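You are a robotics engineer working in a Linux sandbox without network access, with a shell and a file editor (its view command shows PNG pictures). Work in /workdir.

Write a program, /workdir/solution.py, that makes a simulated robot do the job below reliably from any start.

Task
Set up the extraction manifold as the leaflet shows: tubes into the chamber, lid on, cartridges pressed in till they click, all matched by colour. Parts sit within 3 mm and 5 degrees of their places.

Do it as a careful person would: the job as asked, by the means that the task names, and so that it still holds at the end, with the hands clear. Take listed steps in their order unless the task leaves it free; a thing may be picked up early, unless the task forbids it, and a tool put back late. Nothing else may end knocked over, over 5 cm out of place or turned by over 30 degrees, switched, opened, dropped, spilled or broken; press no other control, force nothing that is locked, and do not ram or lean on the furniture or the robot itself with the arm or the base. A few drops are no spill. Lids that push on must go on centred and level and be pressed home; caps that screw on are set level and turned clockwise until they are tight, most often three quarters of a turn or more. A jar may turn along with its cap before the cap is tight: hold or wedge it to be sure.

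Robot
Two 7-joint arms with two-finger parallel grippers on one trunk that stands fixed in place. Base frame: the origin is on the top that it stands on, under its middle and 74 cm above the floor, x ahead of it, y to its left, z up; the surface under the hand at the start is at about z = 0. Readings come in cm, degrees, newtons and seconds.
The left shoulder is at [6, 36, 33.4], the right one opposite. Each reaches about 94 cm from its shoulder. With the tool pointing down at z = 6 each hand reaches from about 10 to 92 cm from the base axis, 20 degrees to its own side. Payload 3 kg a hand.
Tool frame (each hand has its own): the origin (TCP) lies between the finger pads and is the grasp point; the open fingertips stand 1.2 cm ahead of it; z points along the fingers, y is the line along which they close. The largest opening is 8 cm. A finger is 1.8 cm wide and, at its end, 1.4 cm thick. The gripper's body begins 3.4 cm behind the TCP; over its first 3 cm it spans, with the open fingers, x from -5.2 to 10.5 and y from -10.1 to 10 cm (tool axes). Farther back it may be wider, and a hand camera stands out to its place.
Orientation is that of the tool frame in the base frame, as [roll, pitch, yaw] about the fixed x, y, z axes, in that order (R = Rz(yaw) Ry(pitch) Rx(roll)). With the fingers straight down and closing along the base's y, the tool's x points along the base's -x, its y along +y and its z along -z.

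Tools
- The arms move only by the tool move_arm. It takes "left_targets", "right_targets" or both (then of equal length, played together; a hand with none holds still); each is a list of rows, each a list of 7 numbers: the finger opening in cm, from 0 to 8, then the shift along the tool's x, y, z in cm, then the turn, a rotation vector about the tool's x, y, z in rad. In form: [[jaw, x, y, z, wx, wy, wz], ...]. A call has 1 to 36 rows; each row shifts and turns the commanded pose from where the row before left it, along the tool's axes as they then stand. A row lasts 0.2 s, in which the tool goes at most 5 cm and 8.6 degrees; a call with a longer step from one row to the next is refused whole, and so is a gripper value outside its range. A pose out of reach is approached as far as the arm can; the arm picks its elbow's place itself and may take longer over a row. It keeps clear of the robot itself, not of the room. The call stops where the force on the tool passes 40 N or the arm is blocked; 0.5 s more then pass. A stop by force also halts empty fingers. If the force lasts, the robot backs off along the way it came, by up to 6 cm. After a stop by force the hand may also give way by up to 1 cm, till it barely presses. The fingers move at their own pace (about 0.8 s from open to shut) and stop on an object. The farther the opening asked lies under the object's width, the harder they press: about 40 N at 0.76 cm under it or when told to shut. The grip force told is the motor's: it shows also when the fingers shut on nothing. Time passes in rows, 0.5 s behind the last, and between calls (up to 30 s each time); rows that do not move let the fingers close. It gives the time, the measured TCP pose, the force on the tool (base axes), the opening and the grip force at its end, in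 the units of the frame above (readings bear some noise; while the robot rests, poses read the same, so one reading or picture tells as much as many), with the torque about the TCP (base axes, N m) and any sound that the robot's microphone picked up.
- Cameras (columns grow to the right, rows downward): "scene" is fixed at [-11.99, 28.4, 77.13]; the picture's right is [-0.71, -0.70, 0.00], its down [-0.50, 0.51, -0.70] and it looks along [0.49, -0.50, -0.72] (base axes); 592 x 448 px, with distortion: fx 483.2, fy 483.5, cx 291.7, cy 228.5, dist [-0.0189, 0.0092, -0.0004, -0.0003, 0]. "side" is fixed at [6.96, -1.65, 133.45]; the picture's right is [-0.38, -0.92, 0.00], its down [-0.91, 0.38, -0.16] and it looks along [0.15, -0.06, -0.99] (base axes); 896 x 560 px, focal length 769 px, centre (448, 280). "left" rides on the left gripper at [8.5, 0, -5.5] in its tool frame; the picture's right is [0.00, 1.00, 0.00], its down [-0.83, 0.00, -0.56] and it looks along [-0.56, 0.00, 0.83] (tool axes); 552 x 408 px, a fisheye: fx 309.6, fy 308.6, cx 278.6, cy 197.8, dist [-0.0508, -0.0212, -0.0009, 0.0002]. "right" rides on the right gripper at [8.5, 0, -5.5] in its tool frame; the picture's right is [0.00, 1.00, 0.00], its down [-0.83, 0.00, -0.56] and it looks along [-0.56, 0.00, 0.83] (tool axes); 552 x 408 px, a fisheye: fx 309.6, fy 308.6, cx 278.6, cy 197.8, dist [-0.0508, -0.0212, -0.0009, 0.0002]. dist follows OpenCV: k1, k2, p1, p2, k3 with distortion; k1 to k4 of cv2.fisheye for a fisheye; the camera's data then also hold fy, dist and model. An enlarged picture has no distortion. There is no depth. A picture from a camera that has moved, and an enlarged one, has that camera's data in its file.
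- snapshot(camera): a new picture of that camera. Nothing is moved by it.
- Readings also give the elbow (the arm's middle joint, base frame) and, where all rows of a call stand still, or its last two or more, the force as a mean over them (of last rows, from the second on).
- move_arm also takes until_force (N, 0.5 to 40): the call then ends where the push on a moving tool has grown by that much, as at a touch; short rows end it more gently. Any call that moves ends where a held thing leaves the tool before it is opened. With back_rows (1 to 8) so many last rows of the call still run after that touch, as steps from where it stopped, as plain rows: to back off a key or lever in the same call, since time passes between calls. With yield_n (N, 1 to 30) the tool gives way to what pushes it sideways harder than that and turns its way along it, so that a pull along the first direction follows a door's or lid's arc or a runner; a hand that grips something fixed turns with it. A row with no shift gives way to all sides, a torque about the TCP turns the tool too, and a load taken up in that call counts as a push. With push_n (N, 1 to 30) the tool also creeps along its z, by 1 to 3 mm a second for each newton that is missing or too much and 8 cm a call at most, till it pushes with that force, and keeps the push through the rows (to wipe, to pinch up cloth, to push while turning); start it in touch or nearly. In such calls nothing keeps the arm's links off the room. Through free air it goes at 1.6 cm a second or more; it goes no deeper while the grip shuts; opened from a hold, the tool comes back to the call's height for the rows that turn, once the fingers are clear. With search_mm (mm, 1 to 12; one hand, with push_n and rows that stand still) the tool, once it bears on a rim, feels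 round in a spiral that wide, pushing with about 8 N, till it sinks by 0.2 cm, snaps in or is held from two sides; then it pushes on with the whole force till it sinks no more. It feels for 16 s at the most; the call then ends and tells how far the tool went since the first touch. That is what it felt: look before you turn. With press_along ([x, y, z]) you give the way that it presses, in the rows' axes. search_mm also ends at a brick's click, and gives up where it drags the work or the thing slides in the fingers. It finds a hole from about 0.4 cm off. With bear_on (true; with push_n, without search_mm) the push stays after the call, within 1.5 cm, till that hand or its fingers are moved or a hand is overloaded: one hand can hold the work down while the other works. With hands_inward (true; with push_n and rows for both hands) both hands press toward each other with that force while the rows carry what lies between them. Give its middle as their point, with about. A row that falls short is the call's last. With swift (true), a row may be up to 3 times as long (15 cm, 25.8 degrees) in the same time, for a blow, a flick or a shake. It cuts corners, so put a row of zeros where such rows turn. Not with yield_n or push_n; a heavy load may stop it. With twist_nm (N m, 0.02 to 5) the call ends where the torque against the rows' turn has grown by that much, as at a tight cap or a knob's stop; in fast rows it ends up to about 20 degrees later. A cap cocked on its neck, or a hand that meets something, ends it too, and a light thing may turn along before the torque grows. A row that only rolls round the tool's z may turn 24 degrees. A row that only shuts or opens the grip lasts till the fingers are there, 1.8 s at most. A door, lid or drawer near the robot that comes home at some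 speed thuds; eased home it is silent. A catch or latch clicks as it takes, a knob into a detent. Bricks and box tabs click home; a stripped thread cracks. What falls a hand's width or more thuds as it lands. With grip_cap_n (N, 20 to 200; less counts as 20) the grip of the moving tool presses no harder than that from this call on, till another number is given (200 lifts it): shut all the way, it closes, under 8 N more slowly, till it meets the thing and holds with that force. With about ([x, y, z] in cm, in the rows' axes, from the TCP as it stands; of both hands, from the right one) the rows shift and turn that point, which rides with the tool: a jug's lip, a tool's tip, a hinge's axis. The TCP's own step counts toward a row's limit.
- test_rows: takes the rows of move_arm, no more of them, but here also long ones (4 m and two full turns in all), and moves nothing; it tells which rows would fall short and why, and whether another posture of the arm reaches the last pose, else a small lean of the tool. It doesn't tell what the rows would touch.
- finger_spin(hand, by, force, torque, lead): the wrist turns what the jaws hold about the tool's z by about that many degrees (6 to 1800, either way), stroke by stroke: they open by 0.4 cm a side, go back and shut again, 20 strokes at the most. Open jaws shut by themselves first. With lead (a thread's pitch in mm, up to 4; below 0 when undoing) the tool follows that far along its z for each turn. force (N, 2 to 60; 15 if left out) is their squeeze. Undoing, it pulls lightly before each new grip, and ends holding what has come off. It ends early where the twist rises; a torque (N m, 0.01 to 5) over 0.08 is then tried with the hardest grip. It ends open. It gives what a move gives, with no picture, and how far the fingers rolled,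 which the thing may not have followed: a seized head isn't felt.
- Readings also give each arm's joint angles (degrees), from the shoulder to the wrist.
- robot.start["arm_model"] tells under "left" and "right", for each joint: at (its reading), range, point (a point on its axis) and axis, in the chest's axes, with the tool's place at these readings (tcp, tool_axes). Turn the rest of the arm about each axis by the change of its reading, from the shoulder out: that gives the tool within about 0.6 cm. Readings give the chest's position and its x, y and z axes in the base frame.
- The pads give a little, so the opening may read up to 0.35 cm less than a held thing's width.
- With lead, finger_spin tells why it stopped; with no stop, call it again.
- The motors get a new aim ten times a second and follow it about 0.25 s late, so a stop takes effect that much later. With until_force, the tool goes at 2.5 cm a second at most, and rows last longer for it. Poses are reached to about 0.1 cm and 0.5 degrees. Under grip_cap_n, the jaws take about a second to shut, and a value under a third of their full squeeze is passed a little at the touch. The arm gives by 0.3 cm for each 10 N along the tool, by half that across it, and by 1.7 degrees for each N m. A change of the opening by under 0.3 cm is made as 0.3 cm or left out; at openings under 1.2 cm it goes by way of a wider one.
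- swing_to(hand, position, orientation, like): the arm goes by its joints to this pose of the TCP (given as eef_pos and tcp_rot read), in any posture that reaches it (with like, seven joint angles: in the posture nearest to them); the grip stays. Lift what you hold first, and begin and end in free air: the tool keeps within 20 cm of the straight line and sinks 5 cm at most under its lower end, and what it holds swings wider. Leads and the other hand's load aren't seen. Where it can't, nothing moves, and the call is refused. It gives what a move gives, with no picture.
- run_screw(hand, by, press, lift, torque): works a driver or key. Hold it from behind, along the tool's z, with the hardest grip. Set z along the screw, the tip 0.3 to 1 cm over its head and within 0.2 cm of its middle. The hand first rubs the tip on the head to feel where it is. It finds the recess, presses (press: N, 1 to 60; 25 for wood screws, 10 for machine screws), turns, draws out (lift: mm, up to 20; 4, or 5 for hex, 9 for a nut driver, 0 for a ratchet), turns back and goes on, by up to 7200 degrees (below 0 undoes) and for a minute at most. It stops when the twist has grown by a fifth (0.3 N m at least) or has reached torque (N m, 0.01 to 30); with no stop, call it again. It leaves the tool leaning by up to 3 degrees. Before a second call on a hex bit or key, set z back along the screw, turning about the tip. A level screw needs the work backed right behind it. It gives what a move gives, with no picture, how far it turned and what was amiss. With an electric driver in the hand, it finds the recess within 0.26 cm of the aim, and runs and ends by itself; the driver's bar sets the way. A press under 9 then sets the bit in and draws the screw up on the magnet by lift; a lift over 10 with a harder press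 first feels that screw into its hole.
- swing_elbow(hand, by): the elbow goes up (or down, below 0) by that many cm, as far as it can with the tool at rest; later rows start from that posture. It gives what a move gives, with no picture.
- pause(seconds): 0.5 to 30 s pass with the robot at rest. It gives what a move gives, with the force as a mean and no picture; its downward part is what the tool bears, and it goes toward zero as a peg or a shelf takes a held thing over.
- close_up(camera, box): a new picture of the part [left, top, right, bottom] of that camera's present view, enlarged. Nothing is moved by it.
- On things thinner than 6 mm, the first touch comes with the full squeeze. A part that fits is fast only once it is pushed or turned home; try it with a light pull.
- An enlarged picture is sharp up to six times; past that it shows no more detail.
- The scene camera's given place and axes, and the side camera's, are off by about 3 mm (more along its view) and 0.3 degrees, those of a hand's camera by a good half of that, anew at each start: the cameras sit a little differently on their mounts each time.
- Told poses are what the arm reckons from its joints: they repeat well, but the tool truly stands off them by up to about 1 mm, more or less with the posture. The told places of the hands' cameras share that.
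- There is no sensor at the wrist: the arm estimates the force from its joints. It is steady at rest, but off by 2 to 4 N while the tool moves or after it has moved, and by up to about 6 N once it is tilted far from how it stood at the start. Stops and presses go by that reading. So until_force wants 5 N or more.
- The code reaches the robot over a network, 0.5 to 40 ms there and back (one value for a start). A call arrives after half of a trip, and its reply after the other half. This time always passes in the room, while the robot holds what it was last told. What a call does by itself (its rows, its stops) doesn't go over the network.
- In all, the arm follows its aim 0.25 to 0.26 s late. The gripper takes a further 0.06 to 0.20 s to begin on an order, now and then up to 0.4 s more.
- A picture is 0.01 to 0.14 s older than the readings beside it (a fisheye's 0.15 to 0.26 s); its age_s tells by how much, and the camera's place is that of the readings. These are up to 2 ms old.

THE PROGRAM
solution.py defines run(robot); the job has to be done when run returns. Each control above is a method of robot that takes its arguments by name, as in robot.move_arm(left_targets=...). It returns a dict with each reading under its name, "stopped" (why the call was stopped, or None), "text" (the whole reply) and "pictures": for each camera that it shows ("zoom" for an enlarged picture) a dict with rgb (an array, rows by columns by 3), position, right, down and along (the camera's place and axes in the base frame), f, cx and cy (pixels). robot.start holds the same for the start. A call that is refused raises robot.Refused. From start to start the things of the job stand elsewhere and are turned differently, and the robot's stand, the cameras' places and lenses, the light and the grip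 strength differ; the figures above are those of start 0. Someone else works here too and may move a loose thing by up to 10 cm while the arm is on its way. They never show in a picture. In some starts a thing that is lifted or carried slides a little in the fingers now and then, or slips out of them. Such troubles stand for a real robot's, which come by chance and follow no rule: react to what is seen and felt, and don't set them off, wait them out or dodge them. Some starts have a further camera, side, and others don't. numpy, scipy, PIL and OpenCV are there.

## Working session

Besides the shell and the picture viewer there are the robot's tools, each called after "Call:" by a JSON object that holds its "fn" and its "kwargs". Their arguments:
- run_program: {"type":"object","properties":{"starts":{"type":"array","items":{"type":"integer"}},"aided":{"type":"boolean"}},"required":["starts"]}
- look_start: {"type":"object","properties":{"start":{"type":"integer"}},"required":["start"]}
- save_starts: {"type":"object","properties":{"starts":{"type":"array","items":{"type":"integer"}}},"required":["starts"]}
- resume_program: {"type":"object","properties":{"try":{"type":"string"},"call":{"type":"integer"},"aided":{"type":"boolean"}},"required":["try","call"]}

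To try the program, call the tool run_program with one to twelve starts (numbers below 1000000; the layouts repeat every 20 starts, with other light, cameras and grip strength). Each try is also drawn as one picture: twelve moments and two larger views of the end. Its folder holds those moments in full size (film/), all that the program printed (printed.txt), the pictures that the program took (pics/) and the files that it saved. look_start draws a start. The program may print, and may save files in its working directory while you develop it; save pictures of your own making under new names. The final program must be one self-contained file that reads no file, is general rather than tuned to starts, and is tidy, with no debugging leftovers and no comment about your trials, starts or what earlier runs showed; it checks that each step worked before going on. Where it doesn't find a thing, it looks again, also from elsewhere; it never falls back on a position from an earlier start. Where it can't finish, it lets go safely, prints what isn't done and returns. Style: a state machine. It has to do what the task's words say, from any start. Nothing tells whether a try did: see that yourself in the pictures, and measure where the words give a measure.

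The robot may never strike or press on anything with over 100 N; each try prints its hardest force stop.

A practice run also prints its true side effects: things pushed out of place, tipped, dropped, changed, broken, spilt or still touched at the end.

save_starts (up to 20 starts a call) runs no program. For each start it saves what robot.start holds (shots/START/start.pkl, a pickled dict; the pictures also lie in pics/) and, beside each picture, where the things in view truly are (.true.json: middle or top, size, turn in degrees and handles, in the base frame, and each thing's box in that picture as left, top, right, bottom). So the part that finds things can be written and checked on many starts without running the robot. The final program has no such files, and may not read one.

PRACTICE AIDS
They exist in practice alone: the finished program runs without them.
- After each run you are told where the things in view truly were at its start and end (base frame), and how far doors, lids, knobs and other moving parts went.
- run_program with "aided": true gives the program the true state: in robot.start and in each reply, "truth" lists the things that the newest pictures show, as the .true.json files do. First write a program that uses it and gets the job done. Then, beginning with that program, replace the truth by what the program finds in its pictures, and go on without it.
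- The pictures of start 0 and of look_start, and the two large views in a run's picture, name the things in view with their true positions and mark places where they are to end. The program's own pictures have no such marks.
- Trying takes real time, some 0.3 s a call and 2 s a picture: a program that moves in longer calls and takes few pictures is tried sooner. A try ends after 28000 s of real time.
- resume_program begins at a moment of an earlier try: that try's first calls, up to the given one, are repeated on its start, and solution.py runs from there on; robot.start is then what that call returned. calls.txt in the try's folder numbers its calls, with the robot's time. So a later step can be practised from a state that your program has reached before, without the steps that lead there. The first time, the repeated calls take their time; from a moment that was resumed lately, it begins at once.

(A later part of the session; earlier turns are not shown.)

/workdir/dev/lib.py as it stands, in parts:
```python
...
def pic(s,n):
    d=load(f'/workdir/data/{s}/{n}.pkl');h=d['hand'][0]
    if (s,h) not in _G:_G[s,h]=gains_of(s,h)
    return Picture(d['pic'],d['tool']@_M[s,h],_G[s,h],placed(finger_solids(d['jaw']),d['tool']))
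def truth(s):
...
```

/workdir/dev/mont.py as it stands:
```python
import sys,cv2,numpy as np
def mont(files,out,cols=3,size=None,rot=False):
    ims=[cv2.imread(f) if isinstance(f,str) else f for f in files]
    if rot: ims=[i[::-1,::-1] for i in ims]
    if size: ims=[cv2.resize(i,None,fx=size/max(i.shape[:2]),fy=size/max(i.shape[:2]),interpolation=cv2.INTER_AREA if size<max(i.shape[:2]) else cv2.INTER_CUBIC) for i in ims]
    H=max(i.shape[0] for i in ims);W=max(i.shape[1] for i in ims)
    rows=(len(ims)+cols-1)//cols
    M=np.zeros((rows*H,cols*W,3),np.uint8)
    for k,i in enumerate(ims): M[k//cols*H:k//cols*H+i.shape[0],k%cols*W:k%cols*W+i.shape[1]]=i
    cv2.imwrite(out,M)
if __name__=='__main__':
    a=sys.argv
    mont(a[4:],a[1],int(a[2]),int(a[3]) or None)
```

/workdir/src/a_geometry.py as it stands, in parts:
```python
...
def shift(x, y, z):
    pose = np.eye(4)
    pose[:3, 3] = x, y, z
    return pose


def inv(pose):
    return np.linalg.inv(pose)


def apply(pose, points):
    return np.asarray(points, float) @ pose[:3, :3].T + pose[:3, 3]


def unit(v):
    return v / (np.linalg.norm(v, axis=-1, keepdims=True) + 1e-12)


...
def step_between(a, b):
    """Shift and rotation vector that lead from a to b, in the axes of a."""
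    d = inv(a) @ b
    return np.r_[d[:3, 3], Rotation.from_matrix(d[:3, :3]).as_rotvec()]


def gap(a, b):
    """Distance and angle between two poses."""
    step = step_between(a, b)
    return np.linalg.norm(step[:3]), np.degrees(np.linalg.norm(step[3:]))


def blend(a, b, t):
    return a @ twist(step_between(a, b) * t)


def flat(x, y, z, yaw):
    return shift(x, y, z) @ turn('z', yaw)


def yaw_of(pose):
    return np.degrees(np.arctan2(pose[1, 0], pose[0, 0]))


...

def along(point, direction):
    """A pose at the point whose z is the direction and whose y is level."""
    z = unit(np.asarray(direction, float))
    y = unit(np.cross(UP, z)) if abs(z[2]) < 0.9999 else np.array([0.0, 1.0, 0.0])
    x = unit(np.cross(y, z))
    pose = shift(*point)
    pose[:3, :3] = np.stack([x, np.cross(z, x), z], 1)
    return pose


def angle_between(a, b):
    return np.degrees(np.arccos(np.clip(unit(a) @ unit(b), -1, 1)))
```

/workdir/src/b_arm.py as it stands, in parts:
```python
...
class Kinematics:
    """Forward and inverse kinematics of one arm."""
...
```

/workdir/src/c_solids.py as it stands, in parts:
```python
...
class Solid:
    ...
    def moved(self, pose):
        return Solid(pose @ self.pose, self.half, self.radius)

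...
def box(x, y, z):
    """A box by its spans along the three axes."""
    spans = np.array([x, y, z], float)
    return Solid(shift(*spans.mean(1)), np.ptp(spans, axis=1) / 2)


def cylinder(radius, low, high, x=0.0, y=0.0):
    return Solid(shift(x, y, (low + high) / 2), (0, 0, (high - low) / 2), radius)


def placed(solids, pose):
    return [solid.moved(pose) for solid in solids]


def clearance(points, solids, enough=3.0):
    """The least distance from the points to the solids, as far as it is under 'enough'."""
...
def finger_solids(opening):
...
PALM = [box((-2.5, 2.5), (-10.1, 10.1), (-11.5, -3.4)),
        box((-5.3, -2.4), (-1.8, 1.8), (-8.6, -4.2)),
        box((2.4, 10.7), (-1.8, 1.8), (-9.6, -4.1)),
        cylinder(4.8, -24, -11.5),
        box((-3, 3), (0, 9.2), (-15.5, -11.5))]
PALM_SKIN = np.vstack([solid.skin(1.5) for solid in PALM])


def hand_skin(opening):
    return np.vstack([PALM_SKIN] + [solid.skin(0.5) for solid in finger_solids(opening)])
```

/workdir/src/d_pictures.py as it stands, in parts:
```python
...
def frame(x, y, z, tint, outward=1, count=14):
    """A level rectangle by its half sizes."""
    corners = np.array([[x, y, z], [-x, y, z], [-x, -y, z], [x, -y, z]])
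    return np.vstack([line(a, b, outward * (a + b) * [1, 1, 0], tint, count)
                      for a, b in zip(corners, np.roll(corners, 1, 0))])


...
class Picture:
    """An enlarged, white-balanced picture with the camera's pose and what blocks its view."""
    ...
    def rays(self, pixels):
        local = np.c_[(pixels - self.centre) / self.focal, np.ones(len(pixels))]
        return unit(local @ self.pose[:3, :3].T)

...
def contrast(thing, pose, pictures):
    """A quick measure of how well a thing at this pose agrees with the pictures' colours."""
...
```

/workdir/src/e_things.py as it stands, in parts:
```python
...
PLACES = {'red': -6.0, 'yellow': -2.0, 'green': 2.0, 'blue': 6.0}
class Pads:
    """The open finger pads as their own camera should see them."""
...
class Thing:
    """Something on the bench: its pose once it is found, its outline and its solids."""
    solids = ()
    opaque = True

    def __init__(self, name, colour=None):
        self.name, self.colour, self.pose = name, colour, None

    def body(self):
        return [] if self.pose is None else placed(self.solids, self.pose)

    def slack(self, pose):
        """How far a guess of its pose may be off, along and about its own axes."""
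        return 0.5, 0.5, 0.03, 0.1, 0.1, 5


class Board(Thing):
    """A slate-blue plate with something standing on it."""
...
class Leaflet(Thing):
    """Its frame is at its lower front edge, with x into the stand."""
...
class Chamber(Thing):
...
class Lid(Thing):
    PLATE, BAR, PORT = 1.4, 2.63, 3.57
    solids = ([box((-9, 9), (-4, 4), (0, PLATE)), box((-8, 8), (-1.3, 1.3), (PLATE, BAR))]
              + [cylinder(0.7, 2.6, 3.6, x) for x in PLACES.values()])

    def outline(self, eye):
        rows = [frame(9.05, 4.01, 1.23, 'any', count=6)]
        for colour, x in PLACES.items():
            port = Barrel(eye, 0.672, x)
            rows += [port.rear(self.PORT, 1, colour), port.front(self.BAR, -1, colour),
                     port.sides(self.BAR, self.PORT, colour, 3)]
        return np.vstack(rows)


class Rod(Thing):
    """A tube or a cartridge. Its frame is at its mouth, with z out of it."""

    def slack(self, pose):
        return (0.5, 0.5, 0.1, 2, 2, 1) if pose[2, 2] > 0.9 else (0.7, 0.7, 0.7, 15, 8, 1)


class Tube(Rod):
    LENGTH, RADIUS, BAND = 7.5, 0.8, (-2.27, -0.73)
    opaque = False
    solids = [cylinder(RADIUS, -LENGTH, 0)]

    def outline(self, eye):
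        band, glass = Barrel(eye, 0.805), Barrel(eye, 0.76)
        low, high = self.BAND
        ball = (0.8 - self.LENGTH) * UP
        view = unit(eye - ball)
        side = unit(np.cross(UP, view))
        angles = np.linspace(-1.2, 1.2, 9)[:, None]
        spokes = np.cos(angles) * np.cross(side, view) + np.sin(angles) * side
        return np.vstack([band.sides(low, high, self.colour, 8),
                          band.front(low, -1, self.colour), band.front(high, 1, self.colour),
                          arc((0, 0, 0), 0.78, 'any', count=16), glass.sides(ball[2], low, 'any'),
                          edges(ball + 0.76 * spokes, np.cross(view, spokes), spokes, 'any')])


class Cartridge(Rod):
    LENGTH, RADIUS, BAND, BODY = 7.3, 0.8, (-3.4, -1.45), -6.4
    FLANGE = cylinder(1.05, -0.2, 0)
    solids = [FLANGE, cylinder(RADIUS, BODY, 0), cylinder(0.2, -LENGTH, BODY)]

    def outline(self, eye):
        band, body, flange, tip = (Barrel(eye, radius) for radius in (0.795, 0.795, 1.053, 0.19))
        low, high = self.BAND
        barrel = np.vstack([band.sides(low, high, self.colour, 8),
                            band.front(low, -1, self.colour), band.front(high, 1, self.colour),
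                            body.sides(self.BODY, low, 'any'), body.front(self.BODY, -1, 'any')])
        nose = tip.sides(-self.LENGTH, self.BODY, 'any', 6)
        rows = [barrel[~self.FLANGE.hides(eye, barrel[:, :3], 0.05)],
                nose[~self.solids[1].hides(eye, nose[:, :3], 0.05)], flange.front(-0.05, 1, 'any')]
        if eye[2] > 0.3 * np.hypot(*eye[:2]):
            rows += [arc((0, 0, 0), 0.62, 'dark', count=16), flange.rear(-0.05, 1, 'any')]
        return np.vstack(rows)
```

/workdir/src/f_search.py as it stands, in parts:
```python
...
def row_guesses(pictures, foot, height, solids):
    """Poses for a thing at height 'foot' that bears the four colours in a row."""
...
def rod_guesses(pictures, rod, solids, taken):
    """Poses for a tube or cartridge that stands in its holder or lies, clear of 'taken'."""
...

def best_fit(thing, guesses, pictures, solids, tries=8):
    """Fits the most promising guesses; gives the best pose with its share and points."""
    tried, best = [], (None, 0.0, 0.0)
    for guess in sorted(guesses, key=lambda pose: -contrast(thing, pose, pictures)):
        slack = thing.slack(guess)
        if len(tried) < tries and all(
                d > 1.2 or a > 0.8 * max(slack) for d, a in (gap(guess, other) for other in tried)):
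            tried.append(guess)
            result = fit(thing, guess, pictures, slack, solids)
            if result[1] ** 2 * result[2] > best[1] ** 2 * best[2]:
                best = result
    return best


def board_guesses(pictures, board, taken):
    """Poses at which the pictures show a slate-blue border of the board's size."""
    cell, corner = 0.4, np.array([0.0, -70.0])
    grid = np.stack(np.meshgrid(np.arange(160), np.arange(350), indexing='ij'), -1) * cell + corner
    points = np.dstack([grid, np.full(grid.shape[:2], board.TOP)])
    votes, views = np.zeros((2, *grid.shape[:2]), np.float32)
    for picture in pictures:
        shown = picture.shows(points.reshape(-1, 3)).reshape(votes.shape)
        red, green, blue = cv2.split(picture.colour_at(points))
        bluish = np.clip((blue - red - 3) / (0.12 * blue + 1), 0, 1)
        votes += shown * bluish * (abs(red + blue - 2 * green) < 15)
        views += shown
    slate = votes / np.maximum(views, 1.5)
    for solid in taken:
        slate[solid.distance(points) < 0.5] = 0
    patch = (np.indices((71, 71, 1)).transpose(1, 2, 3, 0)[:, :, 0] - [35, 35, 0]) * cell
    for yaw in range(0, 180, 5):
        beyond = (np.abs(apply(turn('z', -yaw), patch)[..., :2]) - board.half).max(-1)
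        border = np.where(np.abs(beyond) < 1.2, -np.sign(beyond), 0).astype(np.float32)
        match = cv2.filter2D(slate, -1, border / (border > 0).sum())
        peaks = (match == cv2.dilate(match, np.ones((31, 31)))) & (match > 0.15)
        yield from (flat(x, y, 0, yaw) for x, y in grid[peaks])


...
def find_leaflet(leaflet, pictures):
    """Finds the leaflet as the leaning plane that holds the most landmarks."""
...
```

```bash
cd /workdir && python - <<'E'
s=open('src/a_geometry.py').read()
a=s.index('def along(');b=s.index('def angle_between')
s=s[:a]+'''def squared(pose, side):
    """The pose spun about its z, so that its y comes nearest to the given side."""
    x = unit(np.cross(side, pose[:3, 2]))
    spun = pose.copy()
    spun[:3, 0], spun[:3, 1] = x, np.cross(pose[:3, 2], x)
    return spun


def raised(pose, height):
    return shift(0, 0, height) @ pose


def drawn_back(pose, distance):
    return pose @ shift(0, 0, -distance)


'''+s[b:]
open('src/a_geometry.py','w').write(s)
s=open('src/c_solids.py').read()
s=s.replace("""PALM_SKIN = np.vstack([solid.skin(1.5) for solid in PALM])


def hand_skin""","""PALM_SKIN = np.vstack([solid.skin(1.3 if solid.pose[2, 3] > -10 else 2.5) for solid in PALM])


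@functools.cache
def hand_skin""")
open('src/c_solids.py','w').write(s)
E
cat > src/g_hands.py <<'E'


# --------------------------------------------------------------------------- moving and looking

class Trouble(Exception):
    """A step did not go as it should."""


class Arm:
    """One arm with its gripper and camera, and the part that it carries."""

    def __init__(self, robot, hand, readings):
        self.robot, self.hand, self.readings = robot, hand, readings
        self.kinematics = Kinematics(robot.start, hand)
        self.side = self.kinematics.side
        self.lens = robot.start['pictures'][hand]
        camera = shift(*self.lens['position'])
        camera[:3, :3] = np.transpose([self.lens[axis] for axis in ('right', 'down', 'along')])
        self.mount = inv(self.pose) @ camera
        self.gains = None
        self.opening = 8.0
        self.part = self.held = None
        self.parked = self.still = False

    @property
    def pose(self):
        pose = shift(*self.readings[self.hand + '_eef_pos'])
        angles = self.readings[self.hand + '_tcp_rot']
        pose[:3, :3] = Rotation.from_euler('xyz', angles, degrees=True).as_matrix()
        return pose

    @property
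    def joints(self):
        return np.array(self.readings[self.hand + '_joint angles'])

    @property
    def width(self):
        return self.readings[self.hand + '_grip_width']

    @property
    def force(self):
        return np.array(self.readings[self.hand + '_ft_force'])

    def body(self):
        return placed(PALM + finger_solids(self.width), self.pose)

    def skin(self):
        """Points all over the hand and its part, in the tool's frame."""
        skin = hand_skin(round(self.width, 1))
        return skin if self.part is None else np.vstack([skin, apply(self.held, self.part.skin)])

    def call(self, control, **arguments):
        try:
            reply = getattr(self.robot, control)(**arguments)
        except self.robot.Refused as refusal:
            raise Trouble(f'the {self.hand} arm refused a move: {refusal}')
        self.readings.update(reply)
        self.still = control == 'pause'
        if self.part is not None:
            part = self.part
            part.pose = self.pose @ self.held
            if self.width < part.WIDTH - 0.6:
                self.part = part.pose = None
                raise Trouble(f'the {part.name} slipped out of the fingers')
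        return reply

    def follow(self, poses, pace=4.0, **limits):
        """Goes through the poses by 'pace' cm a row; gives the last reply."""
        rows, at = [], self.pose
        for goal in poses:
            distance, angle = gap(at, goal)
            count = int(np.ceil(max(distance / pace, angle / 8, 1)))
            stops = [blend(at, goal, i / count) for i in range(count + 1)]
            rows += [[self.opening, *step_between(a, b).tolist()] for a, b in zip(stops, stops[1:])]
            at = goal
        self.parked = False
        for first in range(0, len(rows), 36):
            reply = self.call('move_arm', **{self.hand + '_targets': rows[first:first + 36]},
                              **limits)
            if reply['stopped']:
                break
        return reply

    def is_at(self, pose, within=0.4):
        distance, angle = gap(self.pose, pose)
        return distance < within and angle < 3

    def creep(self, goal, force=9.0, pace=0.5):
        """Goes straight and slowly to a pose near things, and backs off from any touch."""
        start = self.pose
        if self.follow([goal], pace, until_force=force)['stopped'] and not self.is_at(goal, 0.25):
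            gone = gap(start, self.pose)[0]
            self.follow([blend(self.pose, start, min(1.0, 2.0 / (gone + 0.01)))], 1.0)
            raise Trouble(f'the {self.hand} hand touched something on its way')
        if not self.is_at(goal):
            raise Trouble(f'the {self.hand} hand fell short')

    def set_fingers(self, opening):
        self.opening = opening
        self.follow([self.pose])

    def grasp(self, part):
        self.set_fingers(0.0)
        if abs(self.width - part.WIDTH) > 0.35:
            return False
        self.part, self.held = part, inv(self.pose) @ part.pose
        return True

    def release(self, opening):
        self.part = None
        self.set_fingers(opening)

    def window(self, points, margin):
        """The box in the fisheye picture that holds the points with a margin in cm."""
        local = apply(inv(self.pose @ self.mount), np.atleast_2d(points))
        off_axis = np.hypot(local[:, :1], local[:, 1:2]) + 1e-9
        angle = np.arctan2(off_axis, local[:, 2:])
        angle *= 1 + self.lens['dist'][0] * angle ** 2 + self.lens['dist'][1] * angle ** 4
        pixels = [self.lens['cx'], self.lens['cy']] + self.lens['f'] * angle * local[:, :2] / off_axis
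        border = self.lens['f'] * margin / np.linalg.norm(local, axis=1, keepdims=True)
        low = np.clip((pixels - border).min(0), [70, 0], [420, 320])
        high = np.clip((pixels + border).max(0), low + 60, [484, 384])
        return [int(v) for v in (*low, *high)]

    def zoom(self, window):
        if not self.still:
            self.call('pause', seconds=0.5)
        return self.robot.close_up(camera=self.hand, box=window)['pictures']['zoom']

    def develop(self, data, tool):
        return Picture(data, tool @ self.mount, self.gains, placed(finger_solids(self.width), tool))

    def look(self, points, margin):
        data = self.zoom(self.window(points, margin))
        return self.develop(data, self.pose)

    def calibrate(self):
        """Finds how the camera sits on its mount, from the sight of the open finger pads."""
        windows = [self.window(apply(self.pose, [0, y, 0.2]), 1.7) for y in (-4.4, 4.4)]
        pictures = [Picture(self.zoom(window), np.eye(4), 1) for window in windows]
        pose, share, _ = fit(Pads(self.mount), np.eye(4), pictures, [0.18] * 6)
        if share > 0.8:
            self.mount = self.mount @ inv(pose)
        return share > 0.8
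E
cat > src/h_bench.py <<'E'


# --------------------------------------------------------------------------- the bench

FIXTURES = [box((-20, 120), (-100, 100), (-10, 0)), box((-5, 8), (-5, 5), (0, 70)),
            cylinder(9.5, 0, 40, 6, 36), cylinder(9.5, 0, 40, 6, -36)]


class Bench:
    """What is known of the things on the bench."""

    def __init__(self):
        self.chamber, self.lid = Chamber('chamber'), Lid('lid')
        self.leaflet = Leaflet('leaflet')
        self.tubes = [Tube(f'{colour} tube', colour) for colour in COLOURS]
        self.cartridges = [Cartridge(f'{colour} cartridge', colour) for colour in COLOURS]
        pegs = [cylinder(0.75, 0, 1.9, x, y) for x in (-6.6, -2.2, 2.2, 6.6) for y in (-5.2, 5.2)]
        self.tray = Board('tray', 20, 14.4, pegs)
        self.holder = Board('tube holder', 19, 8, [box((-8.5, 8.5), (-1.7, 1.7), (0, 3.4))])
        self.parts = [*self.tubes, self.lid, *self.cartridges]
        self.things = [self.chamber, self.leaflet, self.tray, self.holder, *self.parts]
        self.done = set()

    def due(self):
        """The parts of the first step that is not finished."""
        for step in (self.tubes, [self.lid], self.cartridges):
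            if left := [part for part in step if part not in self.done]:
                return left
        return []

    def seat(self, part):
        """Where a part belongs."""
        if part is self.lid:
            return self.chamber.pose @ shift(0, 0, part.SEAT)
        base = self.lid if part in self.cartridges else self.chamber
        return base.pose @ shift(PLACES[part.colour], 0, part.SEAT)

    def obstacles(self, *but):
        return FIXTURES + [s for thing in self.things if thing not in but for s in thing.body()]

    def occluders(self, thing):
        return [s for other in self.things if other.opaque and other is not thing
                for s in other.body()]

    def deck(self):
        """The height of the tallest loose thing, wherever it may stand by now."""
        if self.done & set(self.cartridges):
            return Lid.SEAT + Cartridge.SEAT
        return Lid.SEAT + Lid.PORT if self.lid in self.done else Chamber.RIM

    def guesses(self, thing, pictures):
        screen = self.leaflet.body()
        if thing is self.chamber:
            return row_guesses(pictures, 0, thing.RACK, screen)
        if thing is self.lid:
            feet = (thing.SEAT,) if thing in self.done else (0, Board.TOP)
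            return [pose for z in feet for pose in row_guesses(pictures, z, 3.3, screen)]
        if isinstance(thing, Board):
            return board_guesses(pictures, thing, self.tray.body() if thing is self.holder else [])
        return rod_guesses(pictures, thing, screen, self.look_alikes(thing))

    def look_alikes(self, rod):
        """The solids of other things that bear the colour of this tube or cartridge."""
        solids = self.lid.body()[2:]
        if self.chamber.pose is not None:
            solids.append(box((-9, 9), (-4, 4), (0, Chamber.RIM)).moved(self.chamber.pose))
        if rod in self.tubes:
            solids += self.cartridges[COLOURS.index(rod.colour)].body()
        return solids

    def locate(self, thing, pictures, afresh=False):
        """Finds a thing where it was last, or afresh anywhere in the pictures."""
        guesses = [] if thing.pose is None else [thing.pose]
        if afresh:
            guesses += self.guesses(thing, pictures)
        taken = self.look_alikes(thing) if afresh and isinstance(thing, Rod) else []
        pose = best_fit(thing, guesses, pictures, self.occluders(thing), taken)
        if pose is not None:
            self.put(thing, pose)
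        return pose is not None

    def put(self, thing, pose):
        """Notes a thing's pose; what is already assembled goes with it."""
        thing.pose = pose
        if thing is self.lid and thing in self.done:
            self.chamber.pose = flat(*pose[:2, 3], 0, yaw_of(pose))
        if thing in (self.chamber, self.lid):
            for part in self.done - {self.lid}:
                part.pose = self.seat(part)

    def read(self, pictures, held=None):
        """Finds everything afresh; what the pictures do not show is forgotten."""
        find_leaflet(self.leaflet, pictures)
        base = self.lid if self.lid in self.done else self.chamber
        loose = [part for part in (self.lid, *self.cartridges, *self.tubes)
                 if part not in self.done and part is not held]
        for thing in (self.tray, self.holder, *loose):
            thing.pose = None
        for thing in (base, *loose, self.tray, self.holder):
            if not self.locate(thing, pictures, afresh=True):
                thing.pose = None
E
python - <<'E'
s=open('/workdir/src/f_search.py').read()
a=s.index('def best_fit(');b=s.index('def board_guesses')
s=s[:a]+'''def best_fit(thing, guesses, pictures, solids, taken=(), tries=10):
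    """Fits the most promising guesses; gives the best pose, or None where none agrees."""
    tried, best, record = [], None, 0.0
    for guess in sorted(guesses, key=lambda pose: -contrast(thing, pose, pictures)):
        slack = thing.slack(guess)
        if len(tried) < tries and all(
                d > 1.2 or a > 0.8 * max(slack) for d, a in (gap(guess, other) for other in tried)):
            tried.append(guess)
            pose, share, hits = fit(thing, guess, pictures, slack, solids)
            if (share ** 2 * hits > record and thing.agrees(pose, share, hits, pictures)
                    and clearance(apply(pose, thing.MIDDLE), taken) > 0):
                best, record = pose, share ** 2 * hits
    return best


'''+s[b:]
open('/workdir/src/f_search.py','w').write(s)
s=open('/workdir/src/e_things.py').read()
s=s.replace('''    solids = ()
    opaque = True
''','''    MIDDLE, SHARE = (0, 0, 0), 0.35
    solids = ()
    opaque = True
''')
s=s.replace('''    def slack(self, pose):
        """How far a guess of its pose may be off, along and about its own axes."""
        return 0.5, 0.5, 0.03, 0.1, 0.1, 5
''','''    @functools.cached_property
    def skin(self):
        return np.vstack([solid.skin(0.9) for solid in self.solids])

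    def slack(self, pose):
        """How far a guess of its pose may be off, along and about its own axes."""
        return 0.5, 0.5, 0.03, 0.1, 0.1, 5

    def agrees(self, pose, share, hits, pictures):
        """Whether a fit is good enough to be believed."""
        return share > self.SHARE and hits > 25
''')
s=s.replace('''    PLATE, BAR, PORT = 1.4, 2.63, 3.57
''','''    PLATE, BAR, PORT = 1.4, 2.63, 3.57
    SEAT, WIDTH, SHARE = 9.0, 5.4, 0.5
''')
s=s.replace('''    def slack(self, pose):
        return (0.5, 0.5, 0.1, 2, 2, 1) if pose[2, 2] > 0.9 else (0.7, 0.7, 0.7, 15, 8, 1)
''','''    WIDTH = 1.6

    def slack(self, pose):
        return (0.5, 0.5, 0.1, 2, 2, 1) if pose[2, 2] > 0.98 else (0.7, 0.7, 0.7, 15, 8, 1)

    def agrees(self, pose, share, hits, pictures):
        band = apply(pose, self.MIDDLE)
        return super().agrees(pose, share, hits, pictures) and any(
            (np.linalg.norm(np.cross(band - p.eye, p.rays(p.patches(self.colour))), axis=1) < 1.1).any()
            for p in pictures)
''').replace('''with z out of it."""

    WIDTH''','''with z out of it."""
    WIDTH''')
s=s.replace('''(-2.27, -0.73)
''','''(-2.27, -0.73)
    MIDDLE, SEAT, SHARE = (0, 0, -1.5), 8.55, 0.42
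''').replace('''(-3.4, -1.45), -6.4
''','''(-3.4, -1.45), -6.4
    MIDDLE, SEAT, SHARE = (0, 0, -2.4), 10.05, 0.52
''')
open('/workdir/src/e_things.py','w').write(s)
E
cat > dev/t_survey.py <<'E'
import sys;sys.path.insert(0,'/workdir/dev')
from lib import *
import time
def one(s):
    t0=time.time();T=truth(s);o=[s];b=Bench()
    P=[pic(s,f'z{h}{k}') for h in'rl' for k in range(3)];b.read(P)
    for t,name,m in[(b.chamber,'manifold chamber',(1.75,0,4.8)),(b.lid,'manifold lid',(0,0,1.8)),(b.tray,'cartridge holder',(0,0,1)),(b.holder,'collection tube holder',(0,0,1.7))]+[(r,'collection tube',(0,0,-3.75)) for r in b.tubes]+[(r,'extraction cartridge',(0,0,-3.65)) for r in b.cartridges]:
        if t.pose is None:o.append('NONE-'+t.name);continue
        d=min(np.linalg.norm(apply(t.pose,m)-x['centre']) for x in T[name]);p,q,n=fit(t,t.pose,P,t.slack(t.pose),b.occluders(t))
        o.append(f'{q:.2f}'+(f' BAD-{t.name}-{d:.1f}' if d>.35 else ''))
    print(*o,round(time.time()-t0,1),flush=True);return {t.name:(t.pose,t.solids) for t in b.things}
if __name__=='__main__':
    from multiprocessing import Pool
    S=[int(a) for a in sys.argv[1:]] or range(20)
    pickle.dump(dict(zip(S,Pool(2).map(one,S,1))),open('/tmp/survey2.pkl','wb'))
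E
export OMP_NUM_THREADS=1 OPENBLAS_NUM_THREADS=1; python dev/t_survey.py
```

```text
1 0.74 0.79 0.53 0.69 BAD-tube holder-0.5 0.66 0.56 0.68 0.55 BAD-red tube-0.4 0.66 0.66 0.69 0.64 14.2
0 0.76 0.93 0.72 0.64 0.65 0.66 0.67 0.65 0.77 0.77 0.80 NONE-red cartridge 15.4
2 0.72 0.95 0.75 0.68 0.68 0.70 0.71 0.76 0.82 0.77 0.77 0.90 16.6
3 0.74 0.96 0.70 0.75 0.72 0.75 0.71 0.79 0.88 0.77 0.79 0.94 18.1
4 0.79 0.94 0.72 0.69 0.70 0.71 0.75 0.72 NONE-blue cartridge 0.68 0.82 0.64 BAD-red cartridge-0.4 15.8
5 0.75 0.93 0.73 0.75 0.66 0.64 0.73 0.73 0.76 0.73 0.83 0.83 14.4
7 0.71 0.87 0.41 0.48 0.73 0.75 0.80 0.81 0.70 0.70 0.89 BAD-yellow cartridge-0.5 0.75 16.0
6 0.67 0.85 0.60 0.64 0.56 0.71 0.63 BAD-yellow tube-50.9 0.67 0.71 0.87 NONE-yellow cartridge 0.73 17.6
9 0.69 0.86 0.59 0.60 0.57 0.56 0.63 0.60 0.68 0.87 0.71 0.71 15.1
8 0.77 0.91 0.76 0.66 0.59 0.61 0.69 0.70 0.73 0.73 0.80 0.72 16.2
10 0.74 0.93 0.75 0.59 0.66 0.70 0.66 BAD-yellow tube-49.3 0.78 0.70 0.86 0.82 0.75 11.6
11 0.73 0.78 0.81 0.61 0.74 0.69 0.76 0.74 0.77 0.74 0.76 0.68 17.7
12 0.74 0.89 0.65 0.65 0.66 0.70 0.74 0.68 0.71 0.68 0.74 0.72 15.7
13 0.60 0.82 0.59 0.45 0.60 0.60 0.61 0.63 0.64 0.65 0.74 0.68 16.3
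14 0.71 0.92 0.60 0.50 0.60 0.65 0.74 0.70 NONE-blue cartridge 0.66 0.77 0.72 18.3
15 0.71 0.86 0.51 0.66 0.69 BAD-blue tube-48.1 0.65 0.69 0.43 BAD-red tube-37.3 0.69 0.73 0.56 BAD-yellow cartridge-2.5 0.86 20.5
16 0.77 0.97 0.49 BAD-tray-3.9 0.65 0.77 0.76 0.82 0.78 0.86 0.79 0.86 0.73 15.7
17 0.74 0.95 0.72 0.71 0.60 0.66 0.66 0.71 0.74 0.66 0.77 0.79 14.9
18 0.77 0.95 0.67 0.70 0.76 0.75 NONE-yellow tube 0.76 0.85 0.91 0.79 0.84 15.2
19 0.68 0.86 0.67 0.64 0.62 0.57 0.67 0.65 0.75 0.72 0.77 0.89 17.8
```

```bash
cd /workdir; ls; ls src dev; wc -l src/*; cat src/a_geometry.py src/b_arm.py src/c_solids.py
```

```text
data
dev
lay.py
lay2.py
pics
runs
shots
solution.py
src
start0
dev:
ba.py
base.py
cal1.pkl
cal13.pkl
cal8.pkl
collect.py
grid.py
kin.py
lib.py
mont.py
mounts.pkl
shape.py
t_survey.py
vis.py

src:
a_geometry.py
b_arm.py
c_solids.py
d_pictures.py
e_things.py
f_search.py
g_hands.py
h_bench.py
  103 src/a_geometry.py
   77 src/b_arm.py
   94 src/c_solids.py
  183 src/d_pictures.py
  158 src/e_things.py
  123 src/f_search.py
  144 src/g_hands.py
  101 src/h_bench.py
  983 total
"""Sets up the extraction manifold: tubes into the chamber, lid on, cartridges clicked in.

Everything is found with the two hand cameras, by fitting the outlines of the parts to the
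pictures. Lengths are in cm, angles in degrees, poses are 4 x 4 matrices.
"""
import functools
import itertools

import cv2
import numpy as np
from scipy.ndimage import gaussian_filter1d
from scipy.spatial.transform import Rotation

# --------------------------------------------------------------------------- geometry

UP = np.array([0.0, 0.0, 1.0])


def turn(axis, angle):
    """Rotation about one axis; an array of angles gives an array of poses."""
    a = np.radians(np.asarray(angle, float))
    i, j, k = {'x': (0, 1, 2), 'y': (1, 2, 0), 'z': (2, 0, 1)}[axis]
    pose = np.zeros(a.shape + (4, 4))
    pose[..., i, i] = pose[..., 3, 3] = 1
    pose[..., j, j] = pose[..., k, k] = np.cos(a)
    pose[..., k, j] = np.sin(a)
    pose[..., j, k] = -np.sin(a)
    return pose


def shift(x, y, z):
    pose = np.eye(4)
    pose[:3, 3] = x, y, z
    return pose


def inv(pose):
    return np.linalg.inv(pose)


def apply(pose, points):
    return np.asarray(points, float) @ pose[:3, :3].T + pose[:3, 3]


def unit(v):
    return v / (np.linalg.norm(v, axis=-1, keepdims=True) + 1e-12)


def twist(step):
    """The pose made of a shift and a rotation vector."""
    pose = shift(*step[:3])
    pose[:3, :3] = Rotation.from_rotvec(step[3:]).as_matrix()
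    return pose


def step_between(a, b):
    """Shift and rotation vector that lead from a to b, in the axes of a."""
    d = inv(a) @ b
    return np.r_[d[:3, 3], Rotation.from_matrix(d[:3, :3]).as_rotvec()]


def gap(a, b):
    """Distance and angle between two poses."""
    step = step_between(a, b)
    return np.linalg.norm(step[:3]), np.degrees(np.linalg.norm(step[3:]))


def blend(a, b, t):
    return a @ twist(step_between(a, b) * t)


def flat(x, y, z, yaw):
    return shift(x, y, z) @ turn('z', yaw)


def yaw_of(pose):
    return np.degrees(np.arctan2(pose[1, 0], pose[0, 0]))


def pointing_down(point, yaw=0.0, lean=0.0):
    """A tool pose; at yaw 0 its camera is toward -x, and a lean lowers the camera's side."""
    return flat(*point, yaw) @ turn('y', 180 - lean)


def squared(pose, side):
    """The pose spun about its z, so that its y comes nearest to the given side."""
    x = unit(np.cross(side, pose[:3, 2]))
    spun = pose.copy()
    spun[:3, 0], spun[:3, 1] = x, np.cross(pose[:3, 2], x)
    return spun


def raised(pose, height):
    return shift(0, 0, height) @ pose


def drawn_back(pose, distance):
    return pose @ shift(0, 0, -distance)


def angle_between(a, b):
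    return np.degrees(np.arccos(np.clip(unit(a) @ unit(b), -1, 1)))


# --------------------------------------------------------------------------- the arms

UPPER_ARM = np.array([8.25, 0.0, 31.6])
FOREARM = np.array([-8.25, 0.0, 38.4])
WRIST_TO_TOOL = np.array([-8.8, 0.0, 20.7])
RESTING = np.array([-25.0, -30.0, 0.0, 105.0, 0.0, 95.0, 0.0])


class Kinematics:
    """Forward and inverse kinematics of one arm."""

    def __init__(self, start, hand):
        model = start['arm_model'][hand]
        self.side = 1 if hand == 'left' else -1
        self.signs = np.where(np.arange(7) % 2, 1, -self.side)
        self.shoulder = np.add(start['chest position'], model['point'][0])
        self.low, self.high = np.array(model['range']).T

    def chain(self, joints):
        """The tool's pose, the elbow and the wrist."""
        q = np.asarray(joints) * self.signs
        upper = turn('z', q[..., 0]) @ turn('y', q[..., 1]) @ turn('z', q[..., 2])
        fore = upper @ turn('y', q[..., 3])
        hand = fore @ turn('z', q[..., 4]) @ turn('y', q[..., 5])
        elbow = self.shoulder + upper[..., :3, :3] @ UPPER_ARM
        wrist = elbow + fore[..., :3, :3] @ FOREARM
        pose = hand @ turn('z', q[..., 6])
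        pose[..., :3, 3] = wrist + hand[..., :3, :3] @ WRIST_TO_TOOL
        return pose, elbow, wrist

    def postures(self, pose):
        """All sets of joint angles for a pose, sampled along the last joint."""
        q7 = np.arange(self.low[6], self.high[6], 1.0) * self.signs[6]
        hand = (pose @ turn('z', -q7))[:, :3, :3]
        reach = pose[:3, 3] - hand @ WRIST_TO_TOOL - self.shoulder
        a, b = np.linalg.norm(UPPER_ARM), np.linalg.norm(FOREARM)
        bend = ((reach ** 2).sum(1) - a * a - b * b) / (2 * a * b)
        straight = np.arctan2(*UPPER_ARM[::2]) - np.arctan2(*FOREARM[::2])
        q4 = np.degrees(straight + np.arccos(np.clip(bend, -1, 1)))
        in_fore = turn('y', -q4)[:, :3, :3] @ UPPER_ARM + FOREARM
        in_hand = np.einsum('nji,nj->ni', hand, reach)
        sine = -in_hand[:, 1] / in_fore[:, 0]
        ok = (np.abs(bend) < 1) & (np.abs(sine) < 1)
        hand, q4, q7, in_fore, in_hand = hand[ok], q4[ok], q7[ok], in_fore[ok], in_hand[ok]
        roll = np.degrees(np.arcsin(sine[ok]))
        found = []
        for q5 in (roll, (360 - roll) % 360 - 180):
            q6 = np.degrees(np.arctan2(in_fore[:, 0] * np.cos(np.radians(q5)), in_fore[:, 2])
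                            - np.arctan2(in_hand[:, 0], in_hand[:, 2]))
            q6 = (q6 + 107) % 360 - 107
            upper = hand @ (turn('y', -q6) @ turn('z', -q5) @ turn('y', -q4))[:, :3, :3]
            for s in (1, -1):
                q1 = np.degrees(np.arctan2(s * upper[:, 1, 2], s * upper[:, 0, 2]))
                q2 = s * np.degrees(np.arccos(np.clip(upper[:, 2, 2], -1, 1)))
                q3 = np.degrees(np.arctan2(s * upper[:, 2, 1], -s * upper[:, 2, 0]))
                found.append(np.stack([q1, q2, q3, q4, q5, q6, q7], 1) * self.signs)
        found = np.vstack(found)
        return found[((found > self.low) & (found < self.high)).all(1)]

    def strain(self, q):
        """How awkward a posture is: twisted, near a joint's end or nearly stretched out."""
        room = np.minimum(q - self.low, self.high - q)
        room[..., 3] = np.minimum(room[..., 3], (q[..., 3] - 30) / 1.5)
        tight = (np.maximum(0, 1 - room / 18) ** 2).sum(-1) + 50 * (room.min(-1) < 3)
        return (q[..., 2] / 45) ** 2 + (q[..., 4] / 110) ** 2 + 4 * tight

    def solve(self, pose, near=None):
        """The easiest posture for a pose and its strain; None where there is no good one."""
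        q = self.postures(pose)
        if not len(q):
            return None, np.inf
        strain = self.strain(q)
        cost = strain if near is None else strain + (((q - near) / 50) ** 2).sum(1)
        best = np.argmin(cost)
        return (q[best], strain[best]) if strain[best] < 6 else (None, np.inf)



# --------------------------------------------------------------------------- solids

class Solid:
    """A box, or with a radius a cylinder along its z."""

    def __init__(self, pose, half, radius=0.0):
        self.pose, self.back, self.half, self.radius = pose, inv(pose), np.array(half), radius
        self.extent = self.half + [radius, radius, 0]

    def moved(self, pose):
        return Solid(pose @ self.pose, self.half, self.radius)

    def own_distance(self, local):
        q = np.abs(local) - self.half
        across = (np.hypot(np.maximum(q[..., 0], 0), np.maximum(q[..., 1], 0))
                  + np.minimum(np.maximum(q[..., 0], q[..., 1]), 0) - self.radius)
        return (np.hypot(np.maximum(across, 0), np.maximum(q[..., 2], 0))
                + np.minimum(np.maximum(across, q[..., 2]), 0))

    def distance(self, points):
        return self.own_distance(apply(self.back, points))

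    def hides(self, eye, points, margin=0.0):
        """Which of the points lie behind this solid, seen from the eye."""
        origin = apply(self.back, eye)
        ray = apply(self.back, points) - origin + 1e-9
        ends = (np.array([-1, 1])[:, None, None] * (self.extent + margin) - origin) / ray
        enter, leave = np.maximum(ends.min(0).max(1), 0), np.minimum(ends.max(0).min(1), 1)
        hit = enter < leave
        if self.radius and hit.any():
            nearest = -(ray[:, :2] @ origin[:2]) / (ray[:, :2] ** 2).sum(1)
            spot = origin[:2] + np.clip(nearest, enter, leave)[:, None] * ray[:, :2]
            hit &= np.hypot(*spot.T) < self.radius + margin
        return hit

    def skin(self, spacing):
        """Points all over the surface."""
        axes = [np.linspace(-e, e, int(np.ceil(2 * e / spacing)) + 1) for e in self.extent]
        grid = np.stack(np.meshgrid(*axes), -1).reshape(-1, 3)
        grid = grid[np.isclose(np.abs(grid), self.extent).any(1)]
        if self.radius:
            grid[:, :2] /= np.maximum(1, np.hypot(*grid[:, :2].T) / self.radius)[:, None]
        return apply(self.pose, grid)


def box(x, y, z):
    """A box by its spans along the three axes."""
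    spans = np.array([x, y, z], float)
    return Solid(shift(*spans.mean(1)), np.ptp(spans, axis=1) / 2)


def cylinder(radius, low, high, x=0.0, y=0.0):
    return Solid(shift(x, y, (low + high) / 2), (0, 0, (high - low) / 2), radius)


def placed(solids, pose):
    return [solid.moved(pose) for solid in solids]


def clearance(points, solids, enough=3.0):
    """The least distance from the points to the solids, as far as it is under 'enough'."""
    points = points.reshape(-1, 3)
    low, high = points.min(0), points.max(0)
    for solid in solids:
        span = np.abs(solid.pose[:3, :3]) @ solid.extent + max(enough, 0)
        middle = solid.pose[:3, 3]
        if (middle - span < high).all() and (middle + span > low).all():
            enough = min(enough, solid.distance(points).min())
    return enough


def finger_solids(opening):
    solids = []
    for side in (1, -1):
        finger = shift(0, side * opening / 2, 0) @ turn('z', 90 - 90 * side)
        slope = shift(0, 1.42, -0.3) @ turn('x', 30)
        solids += placed([box((-0.9, 0.9), (0, 1.42), (-0.55, 1.2)),
                          box((-1.0, 1.0), (-0.8, 0), (-3.4, 0)).moved(slope)], finger)
    return solids


PALM = [box((-2.5, 2.5), (-10.1, 10.1), (-11.5, -3.4)),
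        box((-5.3, -2.4), (-1.8, 1.8), (-8.6, -4.2)),
        box((2.4, 10.7), (-1.8, 1.8), (-9.6, -4.1)),
        cylinder(4.8, -24, -11.5),
        box((-3, 3), (0, 9.2), (-15.5, -11.5))]
PALM_SKIN = np.vstack([solid.skin(1.3 if solid.pose[2, 3] > -10 else 2.5) for solid in PALM])


@functools.cache
def hand_skin(opening):
    return np.vstack([PALM_SKIN] + [solid.skin(0.5) for solid in finger_solids(opening)])
```

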